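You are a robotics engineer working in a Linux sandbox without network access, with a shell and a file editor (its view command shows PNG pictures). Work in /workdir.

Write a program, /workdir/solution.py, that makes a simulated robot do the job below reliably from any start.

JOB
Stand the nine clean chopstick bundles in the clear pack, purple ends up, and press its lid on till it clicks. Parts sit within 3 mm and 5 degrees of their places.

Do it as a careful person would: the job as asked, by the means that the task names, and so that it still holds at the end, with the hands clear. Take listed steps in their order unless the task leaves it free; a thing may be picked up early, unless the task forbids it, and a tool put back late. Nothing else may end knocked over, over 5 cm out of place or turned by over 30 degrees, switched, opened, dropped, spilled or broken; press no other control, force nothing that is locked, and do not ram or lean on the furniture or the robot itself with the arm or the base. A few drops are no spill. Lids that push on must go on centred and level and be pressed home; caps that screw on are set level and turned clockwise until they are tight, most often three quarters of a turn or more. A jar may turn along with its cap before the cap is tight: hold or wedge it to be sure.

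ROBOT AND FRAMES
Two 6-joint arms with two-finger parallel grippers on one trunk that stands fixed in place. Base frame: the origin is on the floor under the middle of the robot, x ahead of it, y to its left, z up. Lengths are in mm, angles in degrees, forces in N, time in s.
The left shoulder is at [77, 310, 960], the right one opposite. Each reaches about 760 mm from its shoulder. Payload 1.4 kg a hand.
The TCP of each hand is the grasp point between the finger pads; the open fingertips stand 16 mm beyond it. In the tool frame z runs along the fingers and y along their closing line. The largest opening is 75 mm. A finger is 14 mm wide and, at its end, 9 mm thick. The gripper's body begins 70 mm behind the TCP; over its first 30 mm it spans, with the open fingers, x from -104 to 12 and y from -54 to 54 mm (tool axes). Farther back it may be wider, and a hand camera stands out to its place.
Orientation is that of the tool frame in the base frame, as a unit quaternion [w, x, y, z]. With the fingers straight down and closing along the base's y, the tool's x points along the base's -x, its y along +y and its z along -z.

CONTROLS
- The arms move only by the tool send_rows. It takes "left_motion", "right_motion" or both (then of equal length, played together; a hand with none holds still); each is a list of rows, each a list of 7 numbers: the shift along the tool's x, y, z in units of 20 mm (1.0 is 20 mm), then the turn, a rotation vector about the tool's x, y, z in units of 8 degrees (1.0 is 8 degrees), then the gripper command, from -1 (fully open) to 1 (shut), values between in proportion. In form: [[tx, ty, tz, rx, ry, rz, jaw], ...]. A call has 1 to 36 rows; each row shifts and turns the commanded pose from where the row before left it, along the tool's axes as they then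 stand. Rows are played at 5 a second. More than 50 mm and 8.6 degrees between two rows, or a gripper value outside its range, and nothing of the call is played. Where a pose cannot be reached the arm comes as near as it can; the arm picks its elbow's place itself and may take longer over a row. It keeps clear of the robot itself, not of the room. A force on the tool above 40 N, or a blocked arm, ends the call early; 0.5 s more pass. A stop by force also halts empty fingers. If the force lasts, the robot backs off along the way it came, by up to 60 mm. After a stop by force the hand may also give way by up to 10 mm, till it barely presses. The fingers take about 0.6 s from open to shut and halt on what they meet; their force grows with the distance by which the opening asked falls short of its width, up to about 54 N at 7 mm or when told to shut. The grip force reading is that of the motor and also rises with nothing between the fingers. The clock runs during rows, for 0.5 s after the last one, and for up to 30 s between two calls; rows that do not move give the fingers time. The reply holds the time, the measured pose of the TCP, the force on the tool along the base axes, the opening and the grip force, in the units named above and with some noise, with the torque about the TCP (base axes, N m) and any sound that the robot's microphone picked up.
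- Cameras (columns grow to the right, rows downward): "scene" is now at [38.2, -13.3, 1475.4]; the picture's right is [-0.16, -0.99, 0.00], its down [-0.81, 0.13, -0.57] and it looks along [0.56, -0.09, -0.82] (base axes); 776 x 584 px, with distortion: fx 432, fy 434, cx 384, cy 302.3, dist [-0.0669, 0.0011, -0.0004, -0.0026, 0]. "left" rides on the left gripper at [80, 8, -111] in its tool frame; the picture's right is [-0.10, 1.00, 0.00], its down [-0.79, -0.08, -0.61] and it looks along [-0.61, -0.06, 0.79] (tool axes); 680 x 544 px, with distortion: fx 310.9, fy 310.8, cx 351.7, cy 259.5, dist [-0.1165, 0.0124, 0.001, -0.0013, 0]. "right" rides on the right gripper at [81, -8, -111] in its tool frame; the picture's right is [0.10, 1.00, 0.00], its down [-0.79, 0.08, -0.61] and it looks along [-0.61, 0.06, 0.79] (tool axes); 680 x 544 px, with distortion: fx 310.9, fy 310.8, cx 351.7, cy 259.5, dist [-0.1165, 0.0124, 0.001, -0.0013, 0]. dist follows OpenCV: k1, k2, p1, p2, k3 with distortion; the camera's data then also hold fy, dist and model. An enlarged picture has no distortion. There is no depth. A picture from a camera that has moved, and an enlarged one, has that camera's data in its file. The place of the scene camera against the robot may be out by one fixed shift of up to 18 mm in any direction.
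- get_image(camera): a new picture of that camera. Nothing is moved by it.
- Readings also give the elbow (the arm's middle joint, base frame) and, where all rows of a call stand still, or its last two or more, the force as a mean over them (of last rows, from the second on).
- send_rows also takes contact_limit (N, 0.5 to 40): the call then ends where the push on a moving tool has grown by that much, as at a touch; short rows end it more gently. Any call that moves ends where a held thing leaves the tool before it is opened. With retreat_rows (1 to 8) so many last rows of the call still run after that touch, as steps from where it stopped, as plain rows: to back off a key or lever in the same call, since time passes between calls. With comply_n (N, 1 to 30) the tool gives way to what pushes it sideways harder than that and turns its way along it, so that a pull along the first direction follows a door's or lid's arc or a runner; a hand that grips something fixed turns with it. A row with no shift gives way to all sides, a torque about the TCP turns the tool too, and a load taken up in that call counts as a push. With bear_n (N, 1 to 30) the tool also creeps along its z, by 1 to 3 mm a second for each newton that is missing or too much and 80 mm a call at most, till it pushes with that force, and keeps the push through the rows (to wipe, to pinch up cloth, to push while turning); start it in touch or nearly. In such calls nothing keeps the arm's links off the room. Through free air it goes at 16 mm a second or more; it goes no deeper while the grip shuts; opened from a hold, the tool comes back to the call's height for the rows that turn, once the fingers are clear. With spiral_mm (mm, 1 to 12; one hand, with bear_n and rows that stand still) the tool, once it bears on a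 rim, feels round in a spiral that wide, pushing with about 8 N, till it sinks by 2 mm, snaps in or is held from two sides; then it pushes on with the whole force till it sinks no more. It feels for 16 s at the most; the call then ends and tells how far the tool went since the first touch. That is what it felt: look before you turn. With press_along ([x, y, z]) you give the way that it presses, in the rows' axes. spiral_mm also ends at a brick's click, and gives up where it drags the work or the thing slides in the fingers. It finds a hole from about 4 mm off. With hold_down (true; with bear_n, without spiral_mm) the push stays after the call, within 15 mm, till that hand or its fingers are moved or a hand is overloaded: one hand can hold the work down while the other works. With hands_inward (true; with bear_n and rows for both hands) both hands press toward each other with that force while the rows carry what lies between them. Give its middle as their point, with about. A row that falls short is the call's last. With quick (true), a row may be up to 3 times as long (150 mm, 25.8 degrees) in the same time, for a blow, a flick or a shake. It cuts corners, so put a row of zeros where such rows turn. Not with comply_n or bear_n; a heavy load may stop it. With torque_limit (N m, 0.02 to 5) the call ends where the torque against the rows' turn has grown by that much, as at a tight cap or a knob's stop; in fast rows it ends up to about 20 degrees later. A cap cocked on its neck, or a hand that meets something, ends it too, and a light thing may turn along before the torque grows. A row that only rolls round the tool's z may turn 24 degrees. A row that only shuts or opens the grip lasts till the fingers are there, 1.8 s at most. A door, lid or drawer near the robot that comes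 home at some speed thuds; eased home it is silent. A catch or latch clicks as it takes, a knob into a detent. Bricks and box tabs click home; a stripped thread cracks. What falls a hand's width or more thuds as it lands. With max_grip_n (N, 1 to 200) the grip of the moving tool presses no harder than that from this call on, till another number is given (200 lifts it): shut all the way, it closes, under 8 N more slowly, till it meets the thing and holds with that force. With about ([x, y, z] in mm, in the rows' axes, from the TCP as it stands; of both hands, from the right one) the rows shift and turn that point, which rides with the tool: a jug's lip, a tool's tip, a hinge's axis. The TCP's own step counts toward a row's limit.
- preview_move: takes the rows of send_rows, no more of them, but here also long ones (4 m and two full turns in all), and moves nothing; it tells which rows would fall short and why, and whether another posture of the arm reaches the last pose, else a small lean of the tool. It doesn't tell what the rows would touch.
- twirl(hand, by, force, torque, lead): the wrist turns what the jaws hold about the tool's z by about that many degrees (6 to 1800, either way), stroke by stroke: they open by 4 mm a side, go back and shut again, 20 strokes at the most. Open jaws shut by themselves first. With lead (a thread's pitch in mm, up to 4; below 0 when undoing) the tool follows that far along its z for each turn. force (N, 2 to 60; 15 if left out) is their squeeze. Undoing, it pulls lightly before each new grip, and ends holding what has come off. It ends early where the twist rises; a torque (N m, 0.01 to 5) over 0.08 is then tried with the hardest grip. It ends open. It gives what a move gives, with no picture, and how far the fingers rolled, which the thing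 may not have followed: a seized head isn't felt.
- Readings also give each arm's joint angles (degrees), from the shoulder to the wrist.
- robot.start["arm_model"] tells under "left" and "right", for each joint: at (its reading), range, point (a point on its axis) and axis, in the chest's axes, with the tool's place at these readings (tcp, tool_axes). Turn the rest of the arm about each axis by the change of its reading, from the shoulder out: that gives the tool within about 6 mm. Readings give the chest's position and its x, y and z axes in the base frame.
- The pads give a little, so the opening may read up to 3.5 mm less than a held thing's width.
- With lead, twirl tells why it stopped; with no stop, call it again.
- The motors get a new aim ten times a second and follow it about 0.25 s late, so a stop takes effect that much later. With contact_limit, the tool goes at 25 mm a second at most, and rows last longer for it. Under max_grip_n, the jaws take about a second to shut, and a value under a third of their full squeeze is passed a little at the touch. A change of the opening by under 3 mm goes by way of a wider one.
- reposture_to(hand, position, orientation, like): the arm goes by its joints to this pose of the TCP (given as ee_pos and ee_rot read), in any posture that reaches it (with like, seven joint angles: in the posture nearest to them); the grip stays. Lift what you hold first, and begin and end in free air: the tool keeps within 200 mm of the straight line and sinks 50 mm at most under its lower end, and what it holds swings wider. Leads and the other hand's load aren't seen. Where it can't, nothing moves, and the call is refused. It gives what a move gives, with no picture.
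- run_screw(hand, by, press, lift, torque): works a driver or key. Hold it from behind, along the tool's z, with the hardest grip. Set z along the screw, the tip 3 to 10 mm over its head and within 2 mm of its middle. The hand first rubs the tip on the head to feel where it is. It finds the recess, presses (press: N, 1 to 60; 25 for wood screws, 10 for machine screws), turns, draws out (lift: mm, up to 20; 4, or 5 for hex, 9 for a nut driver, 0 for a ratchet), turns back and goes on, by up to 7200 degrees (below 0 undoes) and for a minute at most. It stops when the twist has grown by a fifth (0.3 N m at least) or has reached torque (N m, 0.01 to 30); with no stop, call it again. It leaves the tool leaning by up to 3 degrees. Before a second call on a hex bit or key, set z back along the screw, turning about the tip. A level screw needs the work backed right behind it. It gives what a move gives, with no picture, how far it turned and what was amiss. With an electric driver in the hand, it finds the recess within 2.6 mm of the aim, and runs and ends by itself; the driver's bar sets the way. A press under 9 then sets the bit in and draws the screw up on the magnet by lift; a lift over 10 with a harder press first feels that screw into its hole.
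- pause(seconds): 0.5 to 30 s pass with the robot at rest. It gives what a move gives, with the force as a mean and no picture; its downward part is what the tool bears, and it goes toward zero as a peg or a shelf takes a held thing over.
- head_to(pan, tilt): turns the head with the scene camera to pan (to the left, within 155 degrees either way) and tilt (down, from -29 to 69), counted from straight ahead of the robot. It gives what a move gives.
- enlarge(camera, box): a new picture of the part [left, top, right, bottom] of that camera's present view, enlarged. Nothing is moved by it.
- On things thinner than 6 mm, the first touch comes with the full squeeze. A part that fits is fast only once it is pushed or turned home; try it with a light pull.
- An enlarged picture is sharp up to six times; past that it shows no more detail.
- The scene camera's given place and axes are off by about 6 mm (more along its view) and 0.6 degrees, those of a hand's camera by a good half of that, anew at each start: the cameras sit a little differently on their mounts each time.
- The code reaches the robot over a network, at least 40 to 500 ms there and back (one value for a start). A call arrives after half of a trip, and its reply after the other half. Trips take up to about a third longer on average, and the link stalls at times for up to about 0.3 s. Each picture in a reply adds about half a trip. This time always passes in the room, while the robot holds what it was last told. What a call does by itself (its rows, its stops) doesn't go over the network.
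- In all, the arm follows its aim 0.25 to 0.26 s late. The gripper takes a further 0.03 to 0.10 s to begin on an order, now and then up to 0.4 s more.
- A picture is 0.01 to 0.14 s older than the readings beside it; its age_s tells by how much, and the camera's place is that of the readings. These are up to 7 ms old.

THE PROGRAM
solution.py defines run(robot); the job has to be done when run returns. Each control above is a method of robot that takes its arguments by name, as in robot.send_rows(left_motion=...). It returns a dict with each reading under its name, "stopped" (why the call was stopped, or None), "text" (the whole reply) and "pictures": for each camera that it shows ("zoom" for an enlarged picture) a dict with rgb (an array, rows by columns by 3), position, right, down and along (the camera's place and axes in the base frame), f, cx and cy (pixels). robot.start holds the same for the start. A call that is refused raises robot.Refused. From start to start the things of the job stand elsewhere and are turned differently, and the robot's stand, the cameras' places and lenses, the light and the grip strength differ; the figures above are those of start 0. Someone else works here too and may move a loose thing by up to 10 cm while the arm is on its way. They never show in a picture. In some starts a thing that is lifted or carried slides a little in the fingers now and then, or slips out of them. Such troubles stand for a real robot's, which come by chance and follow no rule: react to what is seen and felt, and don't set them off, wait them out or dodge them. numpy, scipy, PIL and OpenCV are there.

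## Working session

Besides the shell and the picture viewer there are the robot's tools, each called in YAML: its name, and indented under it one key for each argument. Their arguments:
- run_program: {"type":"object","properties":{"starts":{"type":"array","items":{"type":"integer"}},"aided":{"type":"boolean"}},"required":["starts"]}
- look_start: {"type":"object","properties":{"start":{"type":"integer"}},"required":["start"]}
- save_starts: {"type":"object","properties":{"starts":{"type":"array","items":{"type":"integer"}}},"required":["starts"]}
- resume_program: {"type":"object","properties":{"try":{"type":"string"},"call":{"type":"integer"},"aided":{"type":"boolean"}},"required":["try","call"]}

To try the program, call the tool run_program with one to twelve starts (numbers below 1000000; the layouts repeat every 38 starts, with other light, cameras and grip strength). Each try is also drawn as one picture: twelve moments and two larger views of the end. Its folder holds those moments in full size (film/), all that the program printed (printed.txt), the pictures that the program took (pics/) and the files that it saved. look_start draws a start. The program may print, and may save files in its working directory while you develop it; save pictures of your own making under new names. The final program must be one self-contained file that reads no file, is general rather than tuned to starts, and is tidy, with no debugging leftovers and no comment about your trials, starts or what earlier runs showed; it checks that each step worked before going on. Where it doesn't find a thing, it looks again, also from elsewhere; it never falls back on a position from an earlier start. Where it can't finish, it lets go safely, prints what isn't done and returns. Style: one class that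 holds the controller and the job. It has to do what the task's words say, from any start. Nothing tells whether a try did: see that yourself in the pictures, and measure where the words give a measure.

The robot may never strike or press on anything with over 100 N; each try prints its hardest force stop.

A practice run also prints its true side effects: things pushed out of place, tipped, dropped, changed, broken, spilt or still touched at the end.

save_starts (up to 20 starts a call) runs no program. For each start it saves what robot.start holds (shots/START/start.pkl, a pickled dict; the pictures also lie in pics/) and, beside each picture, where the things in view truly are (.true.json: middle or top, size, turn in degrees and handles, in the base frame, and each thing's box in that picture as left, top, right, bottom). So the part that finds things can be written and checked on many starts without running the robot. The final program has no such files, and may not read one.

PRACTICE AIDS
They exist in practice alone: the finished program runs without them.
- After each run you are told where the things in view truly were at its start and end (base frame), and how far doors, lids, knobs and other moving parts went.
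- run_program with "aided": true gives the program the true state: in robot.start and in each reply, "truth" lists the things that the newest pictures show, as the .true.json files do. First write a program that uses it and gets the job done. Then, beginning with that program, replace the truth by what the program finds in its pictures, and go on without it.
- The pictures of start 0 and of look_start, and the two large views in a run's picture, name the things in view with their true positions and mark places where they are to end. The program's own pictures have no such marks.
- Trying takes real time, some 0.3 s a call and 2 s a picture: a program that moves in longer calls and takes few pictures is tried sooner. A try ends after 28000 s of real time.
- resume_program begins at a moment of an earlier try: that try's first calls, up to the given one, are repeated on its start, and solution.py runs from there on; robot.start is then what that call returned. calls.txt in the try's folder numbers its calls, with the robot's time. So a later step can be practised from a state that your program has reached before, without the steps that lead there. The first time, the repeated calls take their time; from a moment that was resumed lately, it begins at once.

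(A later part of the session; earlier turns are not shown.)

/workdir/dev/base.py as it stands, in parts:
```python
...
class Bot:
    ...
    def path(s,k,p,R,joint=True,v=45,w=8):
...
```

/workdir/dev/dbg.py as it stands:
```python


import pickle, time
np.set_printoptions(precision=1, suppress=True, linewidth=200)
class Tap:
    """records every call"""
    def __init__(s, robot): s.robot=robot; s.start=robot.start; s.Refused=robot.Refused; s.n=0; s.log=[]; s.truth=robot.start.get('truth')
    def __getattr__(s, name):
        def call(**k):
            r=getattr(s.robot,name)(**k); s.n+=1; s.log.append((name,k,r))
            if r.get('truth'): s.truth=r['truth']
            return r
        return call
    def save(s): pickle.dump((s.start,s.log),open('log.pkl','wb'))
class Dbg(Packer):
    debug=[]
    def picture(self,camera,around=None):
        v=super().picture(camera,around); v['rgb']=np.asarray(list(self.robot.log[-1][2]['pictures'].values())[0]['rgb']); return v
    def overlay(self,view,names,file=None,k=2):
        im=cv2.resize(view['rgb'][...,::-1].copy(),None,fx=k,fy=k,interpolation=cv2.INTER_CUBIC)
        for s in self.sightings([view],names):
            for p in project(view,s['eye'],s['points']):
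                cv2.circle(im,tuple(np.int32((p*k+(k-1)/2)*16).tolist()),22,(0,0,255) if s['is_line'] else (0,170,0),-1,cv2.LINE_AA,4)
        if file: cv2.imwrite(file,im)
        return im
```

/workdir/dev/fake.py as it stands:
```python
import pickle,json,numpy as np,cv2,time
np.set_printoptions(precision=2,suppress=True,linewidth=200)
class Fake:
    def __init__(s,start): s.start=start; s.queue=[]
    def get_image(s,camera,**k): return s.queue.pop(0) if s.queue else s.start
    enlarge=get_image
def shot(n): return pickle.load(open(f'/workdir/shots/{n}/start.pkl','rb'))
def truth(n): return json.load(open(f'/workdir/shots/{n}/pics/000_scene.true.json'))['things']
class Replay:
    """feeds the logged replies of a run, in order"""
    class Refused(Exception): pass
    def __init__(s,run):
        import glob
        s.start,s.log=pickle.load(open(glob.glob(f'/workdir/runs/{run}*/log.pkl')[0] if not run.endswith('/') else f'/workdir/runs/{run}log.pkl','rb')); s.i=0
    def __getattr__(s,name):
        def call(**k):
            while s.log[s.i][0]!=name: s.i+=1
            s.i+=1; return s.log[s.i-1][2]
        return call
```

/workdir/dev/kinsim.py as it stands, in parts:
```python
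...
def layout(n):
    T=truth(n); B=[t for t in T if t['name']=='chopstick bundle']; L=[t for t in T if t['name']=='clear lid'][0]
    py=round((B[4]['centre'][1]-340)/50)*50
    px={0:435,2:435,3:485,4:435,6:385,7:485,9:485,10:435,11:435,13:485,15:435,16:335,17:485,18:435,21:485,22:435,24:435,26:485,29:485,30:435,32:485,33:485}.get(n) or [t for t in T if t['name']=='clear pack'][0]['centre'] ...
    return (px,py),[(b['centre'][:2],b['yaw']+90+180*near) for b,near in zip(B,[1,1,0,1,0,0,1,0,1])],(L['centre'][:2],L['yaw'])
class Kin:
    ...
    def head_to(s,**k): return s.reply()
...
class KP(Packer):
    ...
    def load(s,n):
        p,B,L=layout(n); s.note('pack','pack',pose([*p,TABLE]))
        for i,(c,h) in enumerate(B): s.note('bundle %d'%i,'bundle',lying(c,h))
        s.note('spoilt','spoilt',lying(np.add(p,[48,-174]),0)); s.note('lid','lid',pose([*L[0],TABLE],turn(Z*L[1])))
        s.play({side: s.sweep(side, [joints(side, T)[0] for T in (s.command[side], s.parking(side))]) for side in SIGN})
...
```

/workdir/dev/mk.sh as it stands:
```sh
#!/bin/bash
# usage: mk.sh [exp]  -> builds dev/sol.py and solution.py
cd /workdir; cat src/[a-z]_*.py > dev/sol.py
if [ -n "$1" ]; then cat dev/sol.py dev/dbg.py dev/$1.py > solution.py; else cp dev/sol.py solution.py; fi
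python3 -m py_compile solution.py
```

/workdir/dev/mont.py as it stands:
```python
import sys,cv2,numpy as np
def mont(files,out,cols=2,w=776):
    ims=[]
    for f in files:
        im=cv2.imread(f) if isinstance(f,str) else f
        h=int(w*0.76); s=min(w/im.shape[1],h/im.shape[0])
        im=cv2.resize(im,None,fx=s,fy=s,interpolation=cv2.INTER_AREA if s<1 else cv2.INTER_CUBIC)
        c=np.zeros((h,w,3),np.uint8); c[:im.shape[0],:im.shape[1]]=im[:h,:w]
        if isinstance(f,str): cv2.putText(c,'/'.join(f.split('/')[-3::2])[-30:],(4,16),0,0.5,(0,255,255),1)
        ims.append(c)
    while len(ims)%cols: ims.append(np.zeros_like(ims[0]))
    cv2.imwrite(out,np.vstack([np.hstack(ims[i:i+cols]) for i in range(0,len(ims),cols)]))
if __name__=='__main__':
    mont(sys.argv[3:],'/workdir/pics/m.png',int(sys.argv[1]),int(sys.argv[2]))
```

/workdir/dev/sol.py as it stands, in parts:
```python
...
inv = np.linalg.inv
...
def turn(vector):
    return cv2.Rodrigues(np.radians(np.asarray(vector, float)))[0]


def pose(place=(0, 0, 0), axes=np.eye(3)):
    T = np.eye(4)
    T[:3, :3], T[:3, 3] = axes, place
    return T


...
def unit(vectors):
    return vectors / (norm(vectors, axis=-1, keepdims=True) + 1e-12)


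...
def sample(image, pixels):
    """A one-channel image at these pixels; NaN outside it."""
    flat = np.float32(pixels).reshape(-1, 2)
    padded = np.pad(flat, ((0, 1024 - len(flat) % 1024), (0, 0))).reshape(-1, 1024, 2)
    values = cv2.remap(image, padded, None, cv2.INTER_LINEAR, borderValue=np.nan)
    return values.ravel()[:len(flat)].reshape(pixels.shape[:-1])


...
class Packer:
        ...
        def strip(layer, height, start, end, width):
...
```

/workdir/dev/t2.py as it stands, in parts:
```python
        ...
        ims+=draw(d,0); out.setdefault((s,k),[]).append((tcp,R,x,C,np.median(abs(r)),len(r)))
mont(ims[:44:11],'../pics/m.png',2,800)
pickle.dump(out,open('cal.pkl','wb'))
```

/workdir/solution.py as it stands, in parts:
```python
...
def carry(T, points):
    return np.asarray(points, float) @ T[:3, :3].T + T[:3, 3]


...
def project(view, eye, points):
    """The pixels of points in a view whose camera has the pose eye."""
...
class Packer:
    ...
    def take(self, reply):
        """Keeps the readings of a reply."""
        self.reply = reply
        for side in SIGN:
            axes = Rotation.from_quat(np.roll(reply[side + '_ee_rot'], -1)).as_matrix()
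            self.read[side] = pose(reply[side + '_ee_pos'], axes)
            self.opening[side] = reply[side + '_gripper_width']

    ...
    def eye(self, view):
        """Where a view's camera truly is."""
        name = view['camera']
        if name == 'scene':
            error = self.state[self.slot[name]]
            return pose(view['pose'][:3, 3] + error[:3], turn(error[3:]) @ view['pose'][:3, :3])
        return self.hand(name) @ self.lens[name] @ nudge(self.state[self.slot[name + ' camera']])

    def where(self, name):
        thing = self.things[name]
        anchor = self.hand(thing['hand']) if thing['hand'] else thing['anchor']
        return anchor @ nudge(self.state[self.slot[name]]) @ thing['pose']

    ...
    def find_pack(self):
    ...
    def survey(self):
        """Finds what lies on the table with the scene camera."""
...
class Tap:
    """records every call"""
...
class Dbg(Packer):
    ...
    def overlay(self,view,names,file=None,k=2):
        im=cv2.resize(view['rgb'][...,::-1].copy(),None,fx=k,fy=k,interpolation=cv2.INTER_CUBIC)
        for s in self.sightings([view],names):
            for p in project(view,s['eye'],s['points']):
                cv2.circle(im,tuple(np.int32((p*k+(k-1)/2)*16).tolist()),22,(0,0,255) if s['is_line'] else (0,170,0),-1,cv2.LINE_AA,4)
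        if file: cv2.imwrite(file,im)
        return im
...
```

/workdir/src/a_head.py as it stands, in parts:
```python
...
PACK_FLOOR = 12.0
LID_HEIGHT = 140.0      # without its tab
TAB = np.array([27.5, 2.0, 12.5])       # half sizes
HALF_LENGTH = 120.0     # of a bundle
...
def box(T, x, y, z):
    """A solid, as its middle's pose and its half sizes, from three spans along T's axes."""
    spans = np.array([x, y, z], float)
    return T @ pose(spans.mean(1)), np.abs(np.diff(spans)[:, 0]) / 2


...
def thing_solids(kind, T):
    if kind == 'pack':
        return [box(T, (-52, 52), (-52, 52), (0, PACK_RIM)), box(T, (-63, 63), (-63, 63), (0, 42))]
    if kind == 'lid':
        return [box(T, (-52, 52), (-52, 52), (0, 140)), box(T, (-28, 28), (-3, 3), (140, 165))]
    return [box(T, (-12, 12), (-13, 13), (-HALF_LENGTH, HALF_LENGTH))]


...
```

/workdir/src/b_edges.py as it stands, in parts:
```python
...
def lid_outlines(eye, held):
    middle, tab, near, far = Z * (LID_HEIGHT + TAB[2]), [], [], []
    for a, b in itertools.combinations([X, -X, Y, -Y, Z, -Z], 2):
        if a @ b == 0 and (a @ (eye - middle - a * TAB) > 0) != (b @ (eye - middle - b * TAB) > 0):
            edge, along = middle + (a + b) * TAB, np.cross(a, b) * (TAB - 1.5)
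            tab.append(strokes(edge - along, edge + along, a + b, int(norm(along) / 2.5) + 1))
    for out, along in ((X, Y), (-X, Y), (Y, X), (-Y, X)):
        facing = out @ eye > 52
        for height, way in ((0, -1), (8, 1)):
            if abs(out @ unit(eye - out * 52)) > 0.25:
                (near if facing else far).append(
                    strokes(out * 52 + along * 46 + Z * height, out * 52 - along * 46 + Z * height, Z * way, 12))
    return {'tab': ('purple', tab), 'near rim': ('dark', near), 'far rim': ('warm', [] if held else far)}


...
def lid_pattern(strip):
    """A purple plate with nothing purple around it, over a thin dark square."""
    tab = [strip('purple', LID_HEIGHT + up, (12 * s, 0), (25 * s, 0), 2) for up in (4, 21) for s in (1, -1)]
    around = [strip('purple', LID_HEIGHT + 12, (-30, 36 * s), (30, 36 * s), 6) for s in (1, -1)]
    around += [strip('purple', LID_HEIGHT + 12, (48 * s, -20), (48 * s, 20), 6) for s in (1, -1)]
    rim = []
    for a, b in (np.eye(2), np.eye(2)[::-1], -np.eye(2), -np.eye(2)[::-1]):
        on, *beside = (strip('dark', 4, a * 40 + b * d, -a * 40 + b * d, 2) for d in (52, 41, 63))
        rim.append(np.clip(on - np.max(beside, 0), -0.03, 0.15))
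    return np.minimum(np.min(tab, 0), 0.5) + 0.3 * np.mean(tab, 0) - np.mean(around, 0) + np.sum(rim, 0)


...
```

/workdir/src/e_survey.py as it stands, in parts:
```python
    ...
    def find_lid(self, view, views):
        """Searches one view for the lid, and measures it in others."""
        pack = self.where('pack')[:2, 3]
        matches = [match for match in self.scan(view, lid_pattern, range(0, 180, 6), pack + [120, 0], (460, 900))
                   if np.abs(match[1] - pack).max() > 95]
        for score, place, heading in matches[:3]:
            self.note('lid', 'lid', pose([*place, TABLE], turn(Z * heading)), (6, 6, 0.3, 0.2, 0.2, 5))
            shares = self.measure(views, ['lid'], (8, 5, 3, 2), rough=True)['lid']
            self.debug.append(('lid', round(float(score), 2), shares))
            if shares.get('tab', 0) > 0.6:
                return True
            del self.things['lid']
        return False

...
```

run_program:
  starts: [0,7,9,23,27,29,30,33,34,21]

```text
start 0: the program ran to its end; ended at 13 s after 9 calls; force stops 0; side effects: none; picture: runs/013_start0/film.png
truly, at the start (base frame, mm): chopstick bundle middle [479.0, 67.0, 752.0], turned -88.0 degrees; chopstick bundle middle [498.0, 123.0, 752.0], turned -91.0 degrees; chopstick bundle middle [476.0, 175.0, 752.0], turned -93.0 degrees; chopstick bundle middle [483.0, 236.0, 752.0], turned -91.0 degrees; chopstick bundle middle [465.0, 284.0, 752.0], turned -91.0 degrees; chopstick bundle middle [514.0, -170.0, 752.0], turned -86.0 degrees; chopstick bundle middle [497.0, -280.0, 752.0], turned -89.0 degrees; chopstick bundle middle [460.0, -338.0, 752.0], turned -91.0 degrees; chopstick bundle middle [549.0, -400.0, 752.0], turned -94.0 degrees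; clear lid middle [590.0, -42.0, 822.0], turned -27.0 degrees; yellow chopstick rest middle [370.0, -505.0, 748.0], turned 5.0 degrees; scrap tray middle [385.0, 545.0, 752.0], turned -90.0 degrees; blue chopstick rest middle [370.0, -575.0, 748.0], turned -6.0 degrees; thumb nut middle [510.0, 425.0, 747.0], turned -90.0 degrees; thumb nut middle [510.0, 475.0, 747.0], turned -90.0 degrees; element cover middle [470.0, 600.0, 747.0], turned -90.0 degrees
truly, at the end (base frame, mm): chopstick bundle middle [479.0, 67.0, 752.0], turned -88.0 degrees; chopstick bundle middle [498.0, 123.0, 752.0], turned -91.0 degrees; chopstick bundle middle [476.0, 175.0, 752.0], turned -93.0 degrees; chopstick bundle middle [483.0, 236.0, 752.0], turned -91.0 degrees; chopstick bundle middle [465.0, 284.0, 752.0], turned -91.0 degrees; chopstick bundle middle [514.0, -170.0, 752.0], turned -86.0 degrees; chopstick bundle middle [497.0, -280.0, 752.0], turned -89.0 degrees; chopstick bundle middle [460.0, -338.0, 752.0], turned -91.0 degrees; chopstick bundle middle [549.0, -400.0, 752.0], turned -94.0 degrees; clear lid middle [590.0, -42.0, 822.0], turned -27.0 degrees; yellow chopstick rest middle [370.0, -505.0, 748.0], turned 5.0 degrees; scrap tray middle [385.0, 545.0, 752.0], turned -90.0 degrees; blue chopstick rest middle [370.0, -575.0, 748.0], turned -6.0 degrees; element cover middle [470.0, 600.0, 747.0], turned -90.0 degrees; thumb nut middle [510.0, 475.0, 747.0], turned -90.0 degrees; thumb nut middle [510.0, 425.0, 747.0], turned -90.0 degrees

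start 7: the program ran to its end; ended at 12 s after 9 calls; force stops 0; side effects: none; picture: runs/013_start7/film.png
truly, at the start (base frame, mm): chopstick bundle middle [549.0, 172.0, 752.0], turned -87.0 degrees; chopstick bundle middle [532.0, 225.0, 752.0], turned -89.0 degrees; chopstick bundle middle [560.0, 282.0, 752.0], turned -93.0 degrees; chopstick bundle middle [523.0, 341.0, 752.0], turned -93.0 degrees; chopstick bundle middle [524.0, 392.0, 752.0], turned -89.0 degrees; chopstick bundle middle [564.0, -72.0, 752.0], turned -87.0 degrees; chopstick bundle middle [545.0, -179.0, 752.0], turned -89.0 degrees; chopstick bundle middle [534.0, -235.0, 752.0], turned -90.0 degrees; chopstick bundle middle [583.0, -313.0, 752.0], turned -85.0 degrees; clear lid middle [643.0, 23.0, 822.0], turned 178.0 degrees; yellow chopstick rest middle [420.0, -405.0, 748.0], turned 5.0 degrees; blue chopstick rest middle [420.0, -475.0, 748.0], turned -6.0 degrees; scrap tray middle [435.0, 645.0, 752.0], turned -90.0 degrees; thumb nut middle [560.0, 525.0, 747.0], turned -90.0 degrees; thumb nut middle [560.0, 575.0, 747.0], turned -90.0 degrees; black chopstick middle [600.0, -445.0, 758.0], turned 0.0 degrees
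truly, at the end (base frame, mm): chopstick bundle middle [549.0, 172.0, 752.0], turned -87.0 degrees; chopstick bundle middle [532.0, 225.0, 752.0], turned -89.0 degrees; chopstick bundle middle [560.0, 282.0, 752.0], turned -93.0 degrees; chopstick bundle middle [523.0, 341.0, 752.0], turned -93.0 degrees; chopstick bundle middle [524.0, 392.0, 752.0], turned -89.0 degrees; chopstick bundle middle [564.0, -72.0, 752.0], turned -87.0 degrees; chopstick bundle middle [545.0, -179.0, 752.0], turned -89.0 degrees; chopstick bundle middle [534.0, -235.0, 752.0], turned -90.0 degrees; chopstick bundle middle [583.0, -313.0, 752.0], turned -85.0 degrees; clear lid middle [643.0, 23.0, 822.0], turned 178.0 degrees; blue chopstick rest middle [420.0, -475.0, 748.0], turned -6.0 degrees; yellow chopstick rest middle [420.0, -405.0, 748.0], turned 5.0 degrees; scrap tray middle [435.0, 645.0, 752.0], turned -90.0 degrees; thumb nut middle [560.0, 525.0, 747.0], turned -90.0 degrees; thumb nut middle [560.0, 575.0, 747.0], turned -90.0 degrees; bamboo case middle [505.0, -715.0, 753.0], turned -90.0 degrees

start 9: the program ran to its end; ended at 12 s after 9 calls; force stops 0; side effects: none; picture: runs/013_start9/film.png
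truly, at the start (base frame, mm): chopstick bundle middle [517.0, 162.0, 752.0], turned -96.0 degrees; chopstick bundle middle [598.0, 228.0, 752.0], turned -91.0 degrees; chopstick bundle middle [525.0, 277.0, 752.0], turned -89.0 degrees; chopstick bundle middle [520.0, 338.0, 752.0], turned -89.0 degrees; chopstick bundle middle [530.0, 394.0, 752.0], turned -88.0 degrees; chopstick bundle middle [538.0, -52.0, 752.0], turned -98.0 degrees; chopstick bundle middle [523.0, -180.0, 752.0], turned -87.0 degrees; chopstick bundle middle [520.0, -239.0, 752.0], turned -91.0 degrees; chopstick bundle middle [542.0, -336.0, 752.0], turned -85.0 degrees; clear lid middle [703.0, 52.0, 822.0], turned 4.0 degrees; yellow chopstick rest middle [420.0, -405.0, 748.0], turned 5.0 degrees; blue chopstick rest middle [420.0, -475.0, 748.0], turned -6.0 degrees; scrap tray middle [435.0, 645.0, 752.0], turned -90.0 degrees; thumb nut middle [560.0, 525.0, 747.0], turned -90.0 degrees; thumb nut middle [560.0, 575.0, 747.0], turned -90.0 degrees; black chopstick middle [600.0, -445.0, 758.0], turned 0.0 degrees
truly, at the end (base frame, mm): chopstick bundle middle [517.0, 162.0, 752.0], turned -96.0 degrees; chopstick bundle middle [598.0, 228.0, 752.0], turned -91.0 degrees; chopstick bundle middle [525.0, 277.0, 752.0], turned -89.0 degrees; chopstick bundle middle [520.0, 338.0, 752.0], turned -89.0 degrees; chopstick bundle middle [530.0, 394.0, 752.0], turned -88.0 degrees; chopstick bundle middle [538.0, -52.0, 752.0], turned -98.0 degrees; chopstick bundle middle [523.0, -180.0, 752.0], turned -87.0 degrees; chopstick bundle middle [520.0, -239.0, 752.0], turned -91.0 degrees; chopstick bundle middle [542.0, -336.0, 752.0], turned -85.0 degrees; clear lid middle [703.0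, 52.0, 822.0], turned 4.0 degrees; blue chopstick rest middle [420.0, -475.0, 748.0], turned -6.0 degrees; yellow chopstick rest middle [420.0, -405.0, 748.0], turned 5.0 degrees; scrap tray middle [435.0, 645.0, 752.0], turned -90.0 degrees; thumb nut middle [560.0, 525.0, 747.0], turned -90.0 degrees; thumb nut middle [560.0, 575.0, 747.0], turned -90.0 degrees; bamboo case middle [505.0, -715.0, 753.0], turned -90.0 degrees

start 23: the program ran to its end; ended at 12 s after 9 calls; force stops 0; side effects: none; picture: runs/013_start23/film.png
truly, at the start (base frame, mm): chopstick bundle middle [433.0, 175.0, 752.0], turned -91.0 degrees; chopstick bundle middle [435.0, 222.0, 752.0], turned -91.0 degrees; chopstick bundle middle [425.0, 287.0, 752.0], turned -91.0 degrees; chopstick bundle middle [433.0, 336.0, 752.0], turned -91.0 degrees; chopstick bundle middle [471.0, 382.0, 752.0], turned -91.0 degrees; chopstick bundle middle [473.0, -44.0, 752.0], turned -87.0 degrees; chopstick bundle middle [491.0, -176.0, 752.0], turned -87.0 degrees; chopstick bundle middle [426.0, -226.0, 752.0], turned -89.0 degrees; chopstick bundle middle [385.0, -286.0, 752.0], turned -87.0 degrees; clear lid middle [553.0, 74.0, 822.0], turned -1.0 degrees; yellow chopstick rest middle [320.0, -405.0, 748.0], turned 5.0 degrees; blue chopstick rest middle [320.0, -475.0, 748.0], turned -6.0 degrees; clear pack middle [385.0, 50.0, 818.0], turned -90.0 degrees; black chopstick middle [500.0, -445.0, 758.0], turned 0.0 degrees; red chopstick middle [500.0, -417.0, 758.0], turned 0.0 degrees; yellow chopstick middle [500.0, -473.0, 758.0], turned 0.0 degrees
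truly, at the end (base frame, mm): chopstick bundle middle [433.0, 175.0, 752.0], turned -91.0 degrees; chopstick bundle middle [435.0, 222.0, 752.0], turned -91.0 degrees; chopstick bundle middle [425.0, 287.0, 752.0], turned -91.0 degrees; chopstick bundle middle [433.0, 336.0, 752.0], turned -91.0 degrees; chopstick bundle middle [471.0, 382.0, 752.0], turned -91.0 degrees; chopstick bundle middle [473.0, -44.0, 752.0], turned -87.0 degrees; chopstick bundle middle [491.0, -176.0, 752.0], turned -87.0 degrees; chopstick bundle middle [426.0, -226.0, 752.0], turned -89.0 degrees; chopstick bundle middle [385.0, -286.0, 752.0], turned -87.0 degrees; clear lid middle [553.0, 74.0, 822.0], turned -1.0 degrees; blue chopstick rest middle [320.0, -475.0, 748.0], turned -6.0 degrees; yellow chopstick rest middle [320.0, -405.0, 748.0], turned 5.0 degrees; scrap tray middle [335.0, 645.0, 752.0], turned -90.0 degrees; thumb nut middle [460.0, 525.0, 747.0], turned -90.0 degrees; thumb nut middle [460.0, 575.0, 747.0], turned -90.0 degrees; cover clip middle [520.0, 525.0, 749.0], turned -90.0 degrees

start 27: the program ran to its end; ended at 14 s after 9 calls; force stops 0; side effects: none; picture: runs/013_start27/film.png
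truly, at the start (base frame, mm): chopstick bundle middle [394.0, 48.0, 752.0], turned -93.0 degrees; chopstick bundle middle [371.0, 115.0, 752.0], turned -92.0 degrees; chopstick bundle middle [357.0, 183.0, 752.0], turned -91.0 degrees; chopstick bundle middle [383.0, 236.0, 752.0], turned -91.0 degrees; chopstick bundle middle [374.0, 292.0, 752.0], turned -89.0 degrees; chopstick bundle middle [359.0, -156.0, 752.0], turned -80.0 degrees; chopstick bundle middle [409.0, -285.0, 752.0], turned -87.0 degrees; chopstick bundle middle [382.0, -333.0, 752.0], turned -90.0 degrees; chopstick bundle middle [379.0, -406.0, 752.0], turned -89.0 degrees; clear lid middle [471.0, -51.0, 822.0], turned -87.0 degrees; clear pack middle [335.0, -50.0, 818.0], turned -90.0 degrees; spoilt bundle middle [383.0, -224.0, 752.0], turned -89.0 degrees; leaflet middle [691.0, -61.0, 873.0], turned -75.0 degrees
truly, at the end (base frame, mm): chopstick bundle middle [394.0, 48.0, 752.0], turned -93.0 degrees; chopstick bundle middle [371.0, 115.0, 752.0], turned -92.0 degrees; chopstick bundle middle [357.0, 183.0, 752.0], turned -91.0 degrees; chopstick bundle middle [383.0, 236.0, 752.0], turned -91.0 degrees; chopstick bundle middle [374.0, 292.0, 752.0], turned -89.0 degrees; chopstick bundle middle [359.0, -156.0, 752.0], turned -80.0 degrees; chopstick bundle middle [409.0, -285.0, 752.0], turned -87.0 degrees; chopstick bundle middle [382.0, -333.0, 752.0], turned -90.0 degrees; chopstick bundle middle [379.0, -406.0, 752.0], turned -89.0 degrees; clear lid middle [471.0, -51.0, 822.0], turned -87.0 degrees; yellow chopstick rest middle [270.0, -505.0, 748.0], turned 5.0 degrees; scrap tray middle [285.0, 545.0, 752.0], turned -90.0 degrees; blue chopstick rest middle [270.0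, -575.0, 748.0], turned -6.0 degrees; thumb nut middle [410.0, 475.0, 747.0], turned -90.0 degrees; thumb nut middle [410.0, 425.0, 747.0], turned -90.0 degrees; element cover middle [370.0, 600.0, 747.0], turned -90.0 degrees

start 29: the program ran to its end; ended at 17 s after 9 calls; force stops 0; side effects: none; picture: runs/013_start29/film.png
truly, at the start (base frame, mm): chopstick bundle middle [552.0, 8.0, 752.0], turned -93.0 degrees; chopstick bundle middle [533.0, 74.0, 752.0], turned -89.0 degrees; chopstick bundle middle [518.0, 130.0, 752.0], turned -90.0 degrees; chopstick bundle middle [523.0, 197.0, 752.0], turned -90.0 degrees; chopstick bundle middle [524.0, 242.0, 752.0], turned -89.0 degrees; chopstick bundle middle [557.0, -215.0, 752.0], turned -94.0 degrees; chopstick bundle middle [544.0, -329.0, 752.0], turned -89.0 degrees; chopstick bundle middle [532.0, -383.0, 752.0], turned -90.0 degrees; chopstick bundle middle [586.0, -476.0, 752.0], turned -75.0 degrees; clear lid middle [688.0, -104.0, 822.0], turned -104.0 degrees; scrap tray middle [435.0, 495.0, 752.0], turned -90.0 degrees; yellow chopstick rest middle [420.0, -555.0, 748.0], turned 5.0 degrees; blue chopstick rest middle [420.0, -625.0, 748.0], turned -6.0 degrees; element cover middle [520.0, 550.0, 747.0], turned -90.0 degrees; thumb nut middle [560.0, 425.0, 747.0], turned -90.0 degrees; thumb nut middle [560.0, 375.0, 747.0], turned -90.0 degrees
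truly, at the end (base frame, mm): chopstick bundle middle [552.0, 8.0, 752.0], turned -93.0 degrees; chopstick bundle middle [533.0, 74.0, 752.0], turned -89.0 degrees; chopstick bundle middle [518.0, 130.0, 752.0], turned -90.0 degrees; chopstick bundle middle [523.0, 197.0, 752.0], turned -90.0 degrees; chopstick bundle middle [524.0, 242.0, 752.0], turned -89.0 degrees; chopstick bundle middle [557.0, -215.0, 752.0], turned -94.0 degrees; chopstick bundle middle [544.0, -329.0, 752.0], turned -89.0 degrees; chopstick bundle middle [532.0, -383.0, 752.0], turned -90.0 degrees; chopstick bundle middle [586.0, -476.0, 752.0], turned -75.0 degrees; clear lid middle [688.0, -104.0, 822.0], turned -104.0 degrees; yellow chopstick rest middle [420.0, -555.0, 748.0], turned 5.0 degrees; scrap tray middle [435.0, 495.0, 752.0], turned -90.0 degrees; blue chopstick rest middle [420.0, -625.0, 748.0], turned -6.0 degrees; element cover middle [520.0, 550.0, 747.0], turned -90.0 degrees; thumb nut middle [560.0, 425.0, 747.0], turned -90.0 degrees; thumb nut middle [560.0, 375.0, 747.0], turned -90.0 degrees

start 30: the program ran to its end; ended at 12 s after 9 calls; force stops 0; side effects: none; picture: runs/013_start30/film.png
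truly, at the start (base frame, mm): chopstick bundle middle [466.0, 19.0, 752.0], turned -95.0 degrees; chopstick bundle middle [485.0, 72.0, 752.0], turned -91.0 degrees; chopstick bundle middle [504.0, 126.0, 752.0], turned -91.0 degrees; chopstick bundle middle [483.0, 186.0, 752.0], turned -91.0 degrees; chopstick bundle middle [453.0, 237.0, 752.0], turned -88.0 degrees; chopstick bundle middle [479.0, -213.0, 752.0], turned -93.0 degrees; chopstick bundle middle [516.0, -321.0, 752.0], turned -89.0 degrees; chopstick bundle middle [468.0, -371.0, 752.0], turned -88.0 degrees; chopstick bundle middle [473.0, -417.0, 752.0], turned -90.0 degrees; clear lid middle [648.0, -91.0, 822.0], turned -178.0 degrees; scrap tray middle [385.0, 495.0, 752.0], turned -90.0 degrees; yellow chopstick rest middle [370.0, -555.0, 748.0], turned 5.0 degrees; blue chopstick rest middle [370.0, -625.0, 748.0], turned -6.0 degrees; thumb nut middle [510.0, 425.0, 747.0], turned -90.0 degrees; thumb nut middle [510.0, 375.0, 747.0], turned -90.0 degrees; element cover middle [470.0, 550.0, 747.0], turned -90.0 degrees
truly, at the end (base frame, mm): chopstick bundle middle [466.0, 19.0, 752.0], turned -95.0 degrees; chopstick bundle middle [485.0, 72.0, 752.0], turned -91.0 degrees; chopstick bundle middle [504.0, 126.0, 752.0], turned -91.0 degrees; chopstick bundle middle [483.0, 186.0, 752.0], turned -91.0 degrees; chopstick bundle middle [453.0, 237.0, 752.0], turned -88.0 degrees; chopstick bundle middle [479.0, -213.0, 752.0], turned -93.0 degrees; chopstick bundle middle [516.0, -321.0, 752.0], turned -89.0 degrees; chopstick bundle middle [468.0, -371.0, 752.0], turned -88.0 degrees; chopstick bundle middle [473.0, -417.0, 752.0], turned -90.0 degrees; clear lid middle [648.0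, -91.0, 822.0], turned -178.0 degrees; scrap tray middle [385.0, 495.0, 752.0], turned -90.0 degrees; yellow chopstick rest middle [370.0, -555.0, 748.0], turned 5.0 degrees; blue chopstick rest middle [370.0, -625.0, 748.0], turned -6.0 degrees; element cover middle [470.0, 550.0, 747.0], turned -90.0 degrees; thumb nut middle [510.0, 425.0, 747.0], turned -90.0 degrees; thumb nut middle [510.0, 375.0, 747.0], turned -90.0 degrees

start 33: the program ran to its end; ended at 13 s after 9 calls; force stops 0; side effects: none; picture: runs/013_start33/film.png
truly, at the start (base frame, mm): chopstick bundle middle [571.0, -32.0, 752.0], turned -96.0 degrees; chopstick bundle middle [532.0, 31.0, 752.0], turned -91.0 degrees; chopstick bundle middle [525.0, 85.0, 752.0], turned -93.0 degrees; chopstick bundle middle [533.0, 136.0, 752.0], turned -91.0 degrees; chopstick bundle middle [535.0, 187.0, 752.0], turned -93.0 degrees; chopstick bundle middle [615.0, -263.0, 752.0], turned -93.0 degrees; chopstick bundle middle [572.0, -385.0, 752.0], turned -93.0 degrees; chopstick bundle middle [532.0, -433.0, 752.0], turned -90.0 degrees; chopstick bundle middle [563.0, -527.0, 752.0], turned -84.0 degrees; clear lid middle [649.0, -140.0, 822.0], turned -110.0 degrees; scrap tray middle [435.0, 445.0, 752.0], turned -90.0 degrees; yellow chopstick rest middle [420.0, -605.0, 748.0], turned 5.0 degrees; thumb nut middle [560.0, 325.0, 747.0], turned -90.0 degrees; blue chopstick rest middle [420.0, -675.0, 748.0], turned -6.0 degrees; thumb nut middle [560.0, 375.0, 747.0], turned -90.0 degrees; element cover middle [520.0, 500.0, 747.0], turned -90.0 degrees
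truly, at the end (base frame, mm): chopstick bundle middle [571.0, -32.0, 752.0], turned -96.0 degrees; chopstick bundle middle [532.0, 31.0, 752.0], turned -91.0 degrees; chopstick bundle middle [525.0, 85.0, 752.0], turned -93.0 degrees; chopstick bundle middle [533.0, 136.0, 752.0], turned -91.0 degrees; chopstick bundle middle [535.0, 187.0, 752.0], turned -93.0 degrees; chopstick bundle middle [615.0, -263.0, 752.0], turned -93.0 degrees; chopstick bundle middle [572.0, -385.0, 752.0], turned -93.0 degrees; chopstick bundle middle [532.0, -433.0, 752.0], turned -90.0 degrees; chopstick bundle middle [563.0, -527.0, 752.0], turned -84.0 degrees; clear lid middle [649.0, -140.0, 822.0], turned -110.0 degrees; scrap tray middle [435.0, 445.0, 752.0], turned -90.0 degrees; yellow chopstick rest middle [420.0, -605.0, 748.0], turned 5.0 degrees; blue chopstick rest middle [420.0, -675.0, 748.0], turned -6.0 degrees; element cover middle [520.0, 500.0, 747.0], turned -90.0 degrees; spoilt bundle middle [533.0, -324.0, 752.0], turned -89.0 degrees; thumb nut middle [560.0, 375.0, 747.0], turned -90.0 degrees

start 34: the program ran to its end; ended at 16 s after 9 calls; force stops 0; side effects: none; picture: runs/013_start34/film.png
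truly, at the start (base frame, mm): chopstick bundle middle [475.0, 2.0, 752.0], turned -90.0 degrees; chopstick bundle middle [477.0, 55.0, 752.0], turned -93.0 degrees; chopstick bundle middle [475.0, 138.0, 752.0], turned -90.0 degrees; chopstick bundle middle [383.0, 190.0, 752.0], turned -93.0 degrees; chopstick bundle middle [424.0, 242.0, 752.0], turned -89.0 degrees; chopstick bundle middle [498.0, -215.0, 752.0], turned -93.0 degrees; chopstick bundle middle [385.0, -338.0, 752.0], turned -90.0 degrees; chopstick bundle middle [421.0, -380.0, 752.0], turned -90.0 degrees; chopstick bundle middle [499.0, -448.0, 752.0], turned -83.0 degrees; clear lid middle [550.0, -118.0, 822.0], turned 96.0 degrees; clear pack middle [385.0, -100.0, 818.0], turned -90.0 degrees; scrap tray middle [335.0, 495.0, 752.0], turned -90.0 degrees; spoilt bundle middle [433.0, -274.0, 752.0], turned -89.0 degrees; thumb nut middle [460.0, 425.0, 747.0], turned -90.0 degrees; thumb nut middle [460.0, 375.0, 747.0], turned -90.0 degrees; element cover middle [420.0, 550.0, 747.0], turned -90.0 degrees
truly, at the end (base frame, mm): chopstick bundle middle [475.0, 2.0, 752.0], turned -90.0 degrees; chopstick bundle middle [477.0, 55.0, 752.0], turned -93.0 degrees; chopstick bundle middle [475.0, 138.0, 752.0], turned -90.0 degrees; chopstick bundle middle [383.0, 190.0, 752.0], turned -93.0 degrees; chopstick bundle middle [424.0, 242.0, 752.0], turned -89.0 degrees; chopstick bundle middle [498.0, -215.0, 752.0], turned -93.0 degrees; chopstick bundle middle [385.0, -338.0, 752.0], turned -90.0 degrees; chopstick bundle middle [421.0, -380.0, 752.0], turned -90.0 degrees; chopstick bundle middle [499.0, -448.0, 752.0], turned -83.0 degrees; clear lid middle [550.0, -118.0, 822.0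], turned 96.0 degrees; scrap tray middle [335.0, 495.0, 752.0], turned -90.0 degrees; yellow chopstick rest middle [320.0, -555.0, 748.0], turned 5.0 degrees; blue chopstick rest middle [320.0, -625.0, 748.0], turned -6.0 degrees; element cover middle [420.0, 550.0, 747.0], turned -90.0 degrees; thumb nut middle [460.0, 425.0, 747.0], turned -90.0 degrees; thumb nut middle [460.0, 375.0, 747.0], turned -90.0 degrees

start 21: the program ran to its end; ended at 14 s after 9 calls; force stops 0; side effects: none; picture: runs/013_start21/film.png
truly, at the start (base frame, mm): chopstick bundle middle [522.0, 12.0, 752.0], turned -90.0 degrees; chopstick bundle middle [514.0, 62.0, 752.0], turned -90.0 degrees; chopstick bundle middle [546.0, 141.0, 752.0], turned -90.0 degrees; chopstick bundle middle [659.0, 187.0, 752.0], turned -92.0 degrees; chopstick bundle middle [487.0, 236.0, 752.0], turned -89.0 degrees; chopstick bundle middle [530.0, -220.0, 752.0], turned -91.0 degrees; chopstick bundle middle [549.0, -331.0, 752.0], turned -89.0 degrees; chopstick bundle middle [545.0, -380.0, 752.0], turned -88.0 degrees; chopstick bundle middle [514.0, -456.0, 752.0], turned -89.0 degrees; clear lid middle [686.0, -97.0, 822.0], turned -33.0 degrees; scrap tray middle [435.0, 495.0, 752.0], turned -90.0 degrees; yellow chopstick rest middle [420.0, -555.0, 748.0], turned 5.0 degrees; blue chopstick rest middle [420.0, -625.0, 748.0], turned -6.0 degrees; element cover middle [520.0, 550.0, 747.0], turned -90.0 degrees; thumb nut middle [560.0, 425.0, 747.0], turned -90.0 degrees; thumb nut middle [560.0, 375.0, 747.0], turned -90.0 degrees
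truly, at the end (base frame, mm): chopstick bundle middle [522.0, 12.0, 752.0], turned -90.0 degrees; chopstick bundle middle [514.0, 62.0, 752.0], turned -90.0 degrees; chopstick bundle middle [546.0, 141.0, 752.0], turned -90.0 degrees; chopstick bundle middle [659.0, 187.0, 752.0], turned -92.0 degrees; chopstick bundle middle [487.0, 236.0, 752.0], turned -89.0 degrees; chopstick bundle middle [530.0, -220.0, 752.0], turned -91.0 degrees; chopstick bundle middle [549.0, -331.0, 752.0], turned -89.0 degrees; chopstick bundle middle [545.0, -380.0, 752.0], turned -88.0 degrees; chopstick bundle middle [514.0, -456.0, 752.0], turned -89.0 degrees; clear lid middle [686.0, -97.0, 822.0], turned -33.0 degrees; scrap tray middle [435.0, 495.0, 752.0], turned -90.0 degrees; yellow chopstick rest middle [420.0, -555.0, 748.0], turned 5.0 degrees; blue chopstick rest middle [420.0, -625.0, 748.0], turned -6.0 degrees; element cover middle [520.0, 550.0, 747.0], turned -90.0 degrees; thumb nut middle [560.0, 425.0, 747.0], turned -90.0 degrees; thumb nut middle [560.0, 375.0, 747.0], turned -90.0 degrees
```

```bash
cd /workdir/dev; cat > l4.py <<'E'
import sys; sys.path.insert(0,'..')
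from fake import *
import solution as S
from solution import *
from mont import mont
from multiprocessing import Pool
cv2.setNumThreads(1)
def one(n):
    R=Replay('013_start%d/'%n); t=Tap(R); P=Dbg(t); P.debug=[]; views=[]
    p0=P.picture
    def pic(*a): views.append(p0(*a)); return views[-1]
    P.picture=pic
    P.take(t.head_to()); P.find_pack(); P.survey()
    o=[]
    for d in P.debug:
        if isinstance(d[0],str): o.append('lid %s %s'%(d[1],{k:round(float(v),1) for k,v in sorted(d[2].items())}))
        else: o.append('%d:%.2f/'%(d[0][1],d[1])+''.join('%d'%min(9,d[2].get(k,0)*10) for k in('band','ends','sides')))
    im=None
    if 'lid' in P.things:
        L=[t for t in truth(n) if t['name']=='clear lid'][0]; T=P.where('lid'); from kinsim import layout
        o.append('err %s %.1f'%(T[:2,3]-P.where('pack')[:2,3]-np.subtract(L['centre'][:2],layout(n)[0]),(np.degrees(np.arctan2(T[1,0],T[0,0]))-L['yaw']+90)%180-90))
        im=P.overlay(views[-1],['lid']); c=np.int32(project(views[-1],P.eye(views[-1]),carry(T,[0,0,90]))*2); im=np.pad(im,((400,400),(400,400),(0,0)))[c[1]+100:c[1]+700,c[0]+100:c[0]+700]
    return ' '.join([str(n)]+o),im
if __name__=='__main__':
    r=Pool(2).map(one,[0,7,9,23,27,29,30,33,34,21])
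    for a,b in r: print(a)
    mont([b for a,b in r if b is not None][:6],'../pics/m.png',3,600)
E
python3 l4.py
```

```text
0 174:0.02/999 286:0.01/999 118:0.01/999 -119:0.02/999 -228:0.01/999 -170:0.18/194 225:0.01/999 -348:0.01/999 -287:0.01/999 334:0.01/999 lid 1.21 {'far rim': 0.4, 'near rim': 1.0, 'tab': 0.7} err [0.6 0.9] 0.5
7 -121:0.02/999 -228:0.01/999 120:0.01/999 174:0.01/999 230:0.01/999 288:0.01/999 -283:0.01/999 -170:0.16/194 -360:0.01/999 339:0.01/999 lid 0.76 {} lid 0.75 {'far rim': 0.5, 'near rim': 0.5, 'tab': 0.6} lid 0.68 {}
9 -103:0.01/999 -231:0.00/999 -172:0.15/294 176:0.01/999 286:0.01/999 225:0.01/999 -289:0.02/999 -386:0.01/999 342:0.01/999 111:0.01/999 lid 0.79 {} lid 0.73 {} lid 0.69 {'far rim': 0.5, 'tab': 0.9} err [ 5.2 -1. ] 0.3
23 -225:0.01/999 125:0.01/999 236:0.01/999 284:0.01/999 -94:0.03/999 -275:0.02/999 171:0.01/998 330:0.01/999 -336:0.01/989 -171:0.14/195 lid 0.87 {'far rim': 0.3, 'tab': 0.6} err [1.1 0.7] 0.7
27 285:0.01/999 98:0.02/999 165:0.01/989 -105:0.03/999 -233:0.01/999 -282:0.02/999 232:0.01/999 342:0.01/999 -170:0.18/195 -354:0.01/999 lid 0.93 {} lid 0.86 {'far rim': 0.5, 'tab': 0.7} err [0.1 0.8] 0.3
29 296:0.01/999 -114:0.08/999 174:0.02/799 108:0.02/999 -170:0.19/195 -228:0.01/999 229:0.01/999 341:0.01/999 -281:0.02/999 -374:0.01/999 lid 1.05 {'far rim': 0.5, 'tab': 0.3} lid 0.68 {} lid 0.68 {}
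30 -111:0.04/999 173:0.02/999 119:0.02/999 286:0.01/999 -269:0.01/999 -219:0.01/999 226:0.01/999 -169:0.18/185 337:0.01/999 -315:0.00/999 lid 0.89 {'far rim': 0.5, 'near rim': 0.9, 'tab': 0.6} err [2.7 2.5] 0.4
33 286:0.01/999 182:0.02/996 236:0.01/999 119:0.02/999 -110:0.06/999 -233:0.01/899 338:0.01/999 -374:0.01/999 -281:0.01/999 -169:0.19/285 lid 1.19 {'far rim': 0.2, 'near rim': 0.5, 'tab': 0.5} lid 0.78 {} lid 0.73 {}
34 102:0.01/999 -114:0.05/999 238:0.01/999 290:0.01/099 -235:0.01/969 155:0.01/999 -278:0.02/999 341:0.01/999 -170:0.19/195 -346:0.01/999 lid 1.09 {'far rim': 0.2, 'tab': 0.4} lid 0.76 {} lid 0.41 {}
21 113:0.05/999 -119:0.08/999 242:0.01/999 289:0.02/999 -229:0.01/999 336:0.02/999 -169:0.18/195 -278:0.03/999 162:0.04/999 -354:0.01/999 lid 1.27 {'far rim': 0.4, 'near rim': 0.6, 'tab': 0.3} lid 0.79 {} lid 0.75 {}
```

View /workdir/pics/m.png

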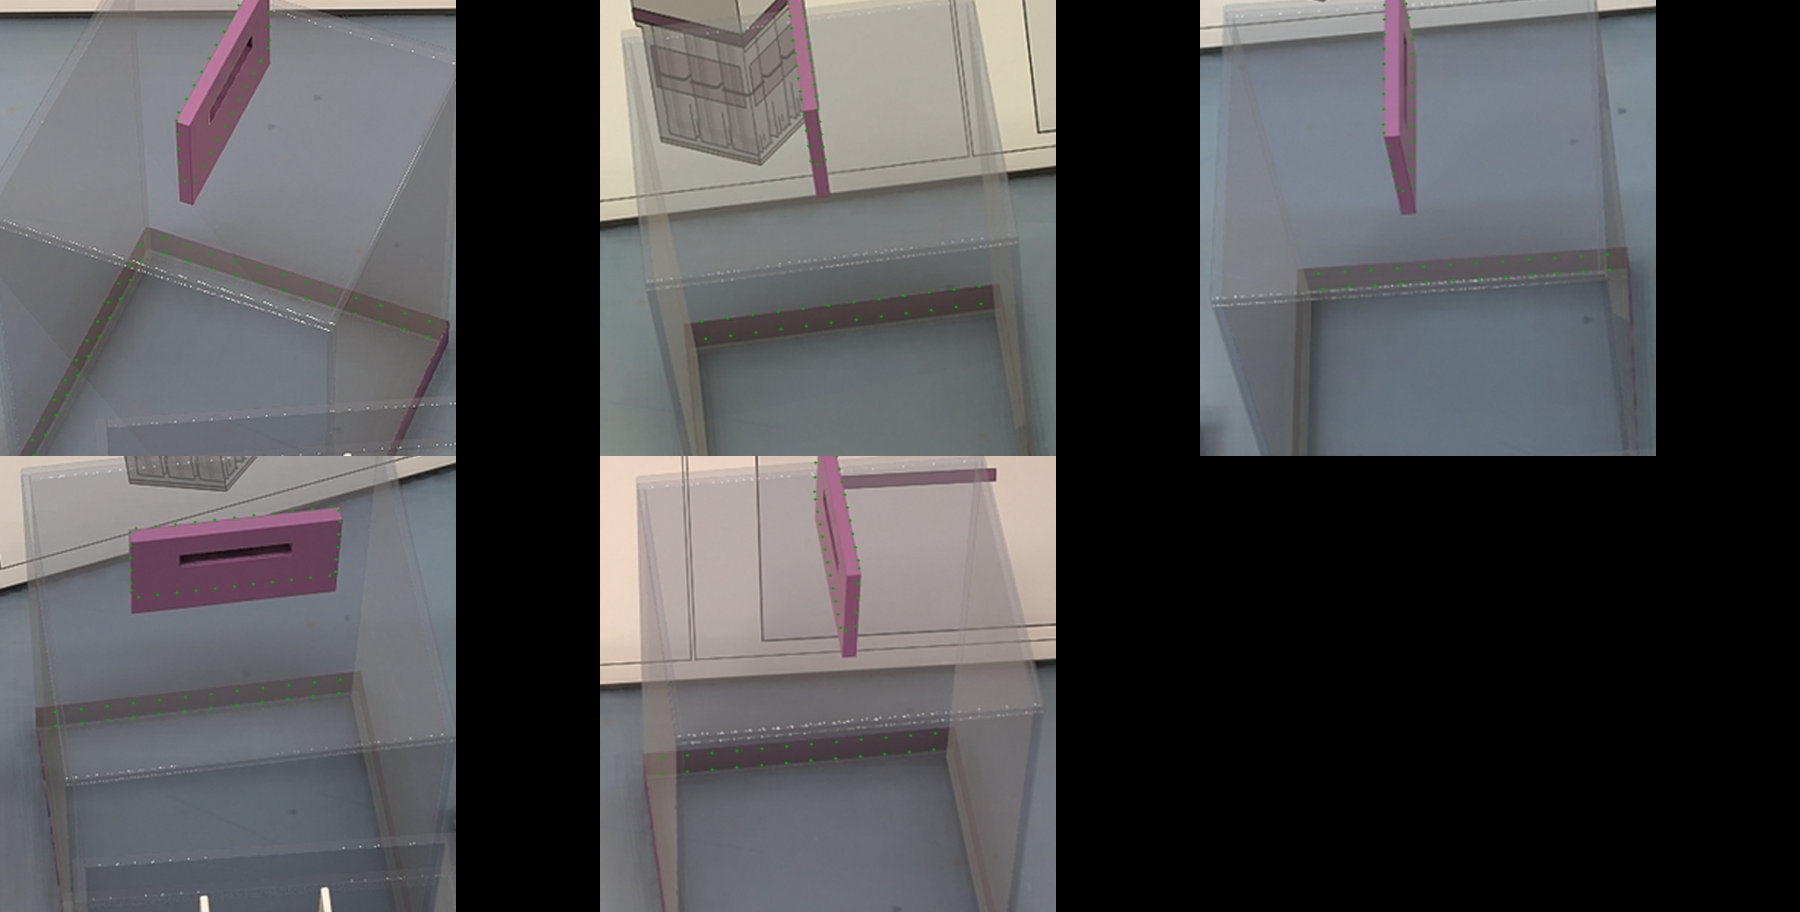

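```bash
cd /workdir/dev; cat > l5.py <<'E'
import sys; sys.path.insert(0,'..')
from fake import *
import solution as S
from solution import *
from kinsim import layout
from scipy.optimize import minimize
data=[]
for n in [0,27,29,33,34,21,30,23]:
    R=Replay('013_start%d/'%n); t=Tap(R); P=Dbg(t); P.debug=[]; views=[]
    p0=P.picture
    def pic(*a): views.append(p0(*a)); return views[-1]
    P.picture=pic; P.find_lid=lambda *a:0
    P.take(t.head_to()); P.find_pack(); P.survey()
    L=[t for t in truth(n) if t['name']=='clear lid'][0]
    T=P.where('pack')@pose([*np.subtract(L['centre'][:2],layout(n)[0]),0],turn(Z*L['yaw']))
    v=views[-1]; data.append((v,P.eye(v),T))
pickle.dump(data,open('/tmp/lid.pkl','wb'))
E
python3 l5.py; cat > l6.py <<'E'
from fake import *
from sol import *
from scipy.optimize import minimize
data=pickle.load(open('/tmp/lid.pkl','rb'))
for v,eye,T in data:
    e=carry(inv(T),eye[:3,3]); o=[]
    # tab: half-max extents on its visible face
    s=np.sign(e[1]); 
    if abs(e[1])>0.2*abs(e[0]):
        z=np.arange(115,185,0.25); p=np.nanmean([sample(v['purple'],project(v,eye,carry(T,np.c_[z*0+x,z*0+2*s,z]))) for x in(-22,-20,20,22,)],0); zz=z[p>0.5*np.percentile(p,80)]
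        x=np.arange(-40,40,0.25); p=sample(v['purple'],project(v,eye,carry(T,np.c_[x,x*0+2*s,x*0+142]))); xx=x[p>0.5*np.percentile(p,80)]
        o+=['tab z',zz[0],zz[-1],'x',xx[0],xx[-1]]
    for out,al in((X,Y),(-X,Y),(Y,X),(-Y,X)):
        if abs(out@unit(e-out*52))>0.3:
            z=np.arange(-10,25,0.25); p=np.nanmedian([sample(v['warm'],project(v,eye,carry(T,out*52+al*a+z[:,None]*Z))) for a in range(-40,41,4)],0)
            g=ndimage.gaussian_filter1d(p,3,order=1); o+=['near' if out@e>52 else 'far',z[g.argmax()],z[g.argmin()]]
    print(*o)
E
python3 l6.py
```

```text
tab z 134.5 173.75 x -36.0 25.0 far 1.0 12.25 near -5.0 16.75
tab z 132.75 169.25 x -29.0 26.75 far 2.75 13.75 near -10.0 -10.0
tab z 132.75 179.25 x -28.25 27.25 far 2.25 13.25 near 1.0 12.5
tab z 132.75 167.75 x -28.25 27.25 far 2.0 12.75 near 17.5 19.5
tab z 132.75 168.25 x -27.25 29.0 near -0.5 12.75 far -8.25 13.5
tab z 133.75 171.75 x -36.75 26.25 far 1.25 12.25 near 0.0 11.25 far -3.75 14.75
near 1.75 12.75 far 2.75 13.5
far -3.5 13.25 near 1.25 -2.5/workdir/dev/l6.py:15: RuntimeWarning: All-NaN slice encountered
  z=np.arange(-10,25,0.25); p=np.nanmedian([sample(v['warm'],project(v,eye,carry(T,out*52+al*a+z[:,None]*Z))) for a in range(-40,41,4)],0)
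```

```bash
cd /workdir; python3 - <<'E'
s=open('src/a_head.py').read()
s=s.replace("LID_HEIGHT = 140.0      # without its tab\nTAB = np.array([27.5, 2.0, 12.5]) ","LID_HEIGHT = 131.0      # without its tab\nTAB = np.array([28.0, 2.0, 17.0]) ")
s=s.replace("[box(T, (-52, 52), (-52, 52), (0, 140)), box(T, (-28, 28), (-3, 3), (140, 165))]","[box(T, (-52, 52), (-52, 52), (0, LID_HEIGHT)), box(T, (-28, 28), (-2, 2), (LID_HEIGHT, 165))]")
open('src/a_head.py','w').write(s)
s=open('src/b_edges.py').read()
s=s.replace("((0, -1), (8, 1))","((0.3, -1), (11.5, 1))").replace("for up in (4, 21)","for up in (6, 29)").replace("LID_HEIGHT + 12,","LID_HEIGHT + 17,").replace("strip('dark', 4,","strip('dark', 6,").replace("(52, 41, 63)","(52, 40, 64)")
open('src/b_edges.py','w').write(s)
s=open('src/e_survey.py').read()
s=s.replace("""                   if np.abs(match[1] - pack).max() > 95]""","""                   if (np.abs(match[1] - pack - [-20, 0]) > [120, 95]).any()]""")
s=s.replace("('lid', round(float(score), 2), shares)","('lid', (round(float(score), 2),(place-pack).round().tolist()), shares)")
open('src/e_survey.py','w').write(s)
E
dev/mk.sh exp_d; cd dev; python3 l4.py | sed 's/ .*\/[0-9]* lid/ lid/'
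```

```text
0 lid (1.22, [158.0, 8.0]) {'far rim': 0.9, 'near rim': 0.5, 'tab': 0.9} err [1.1 0.9] 0.6
7 lid (0.7, [-106.0, -308.0]) {} lid (0.7, [158.0, -28.0]) {'far rim': 0.9, 'near rim': 0.8, 'tab': 0.8} err [ 1.9 -1.2] -1.1
9 lid (0.66, [218.0, 2.0]) {'far rim': 1.0, 'tab': 0.9} err [ 1.8 -1.2] 0.3
23 lid (0.84, [170.0, 26.0]) {'far rim': 0.8, 'tab': 0.9} err [1.1 0.9] 0.8
27 lid (0.87, [136.0, 6.0]) {'far rim': 1.0, 'tab': 0.7} err [1.2 0.4] 0.1
29 lid (1.06, [206.0, 0.0]) {'far rim': 1.0, 'tab': 0.7} err [1.9 0.4] 0.4
30 lid (0.88, [212.0, 12.0]) {'far rim': 1.0, 'near rim': 0.0, 'tab': 1.0} err [1.5 2. ] 0.0
33 lid (1.21, [164.0, 12.0]) {'far rim': 1.0, 'near rim': 0.0, 'tab': 0.7} err [1.8 1.5] 0.1
34 lid (1.07, [164.0, -16.0]) {'far rim': 1.0, 'tab': 0.7} err [ 1.3 -0.2] -0.2
21 lid (1.28, [202.0, 6.0]) {'far rim': 0.9, 'near rim': 0.5, 'tab': 0.7} err [1.3 2.4] 0.6
```

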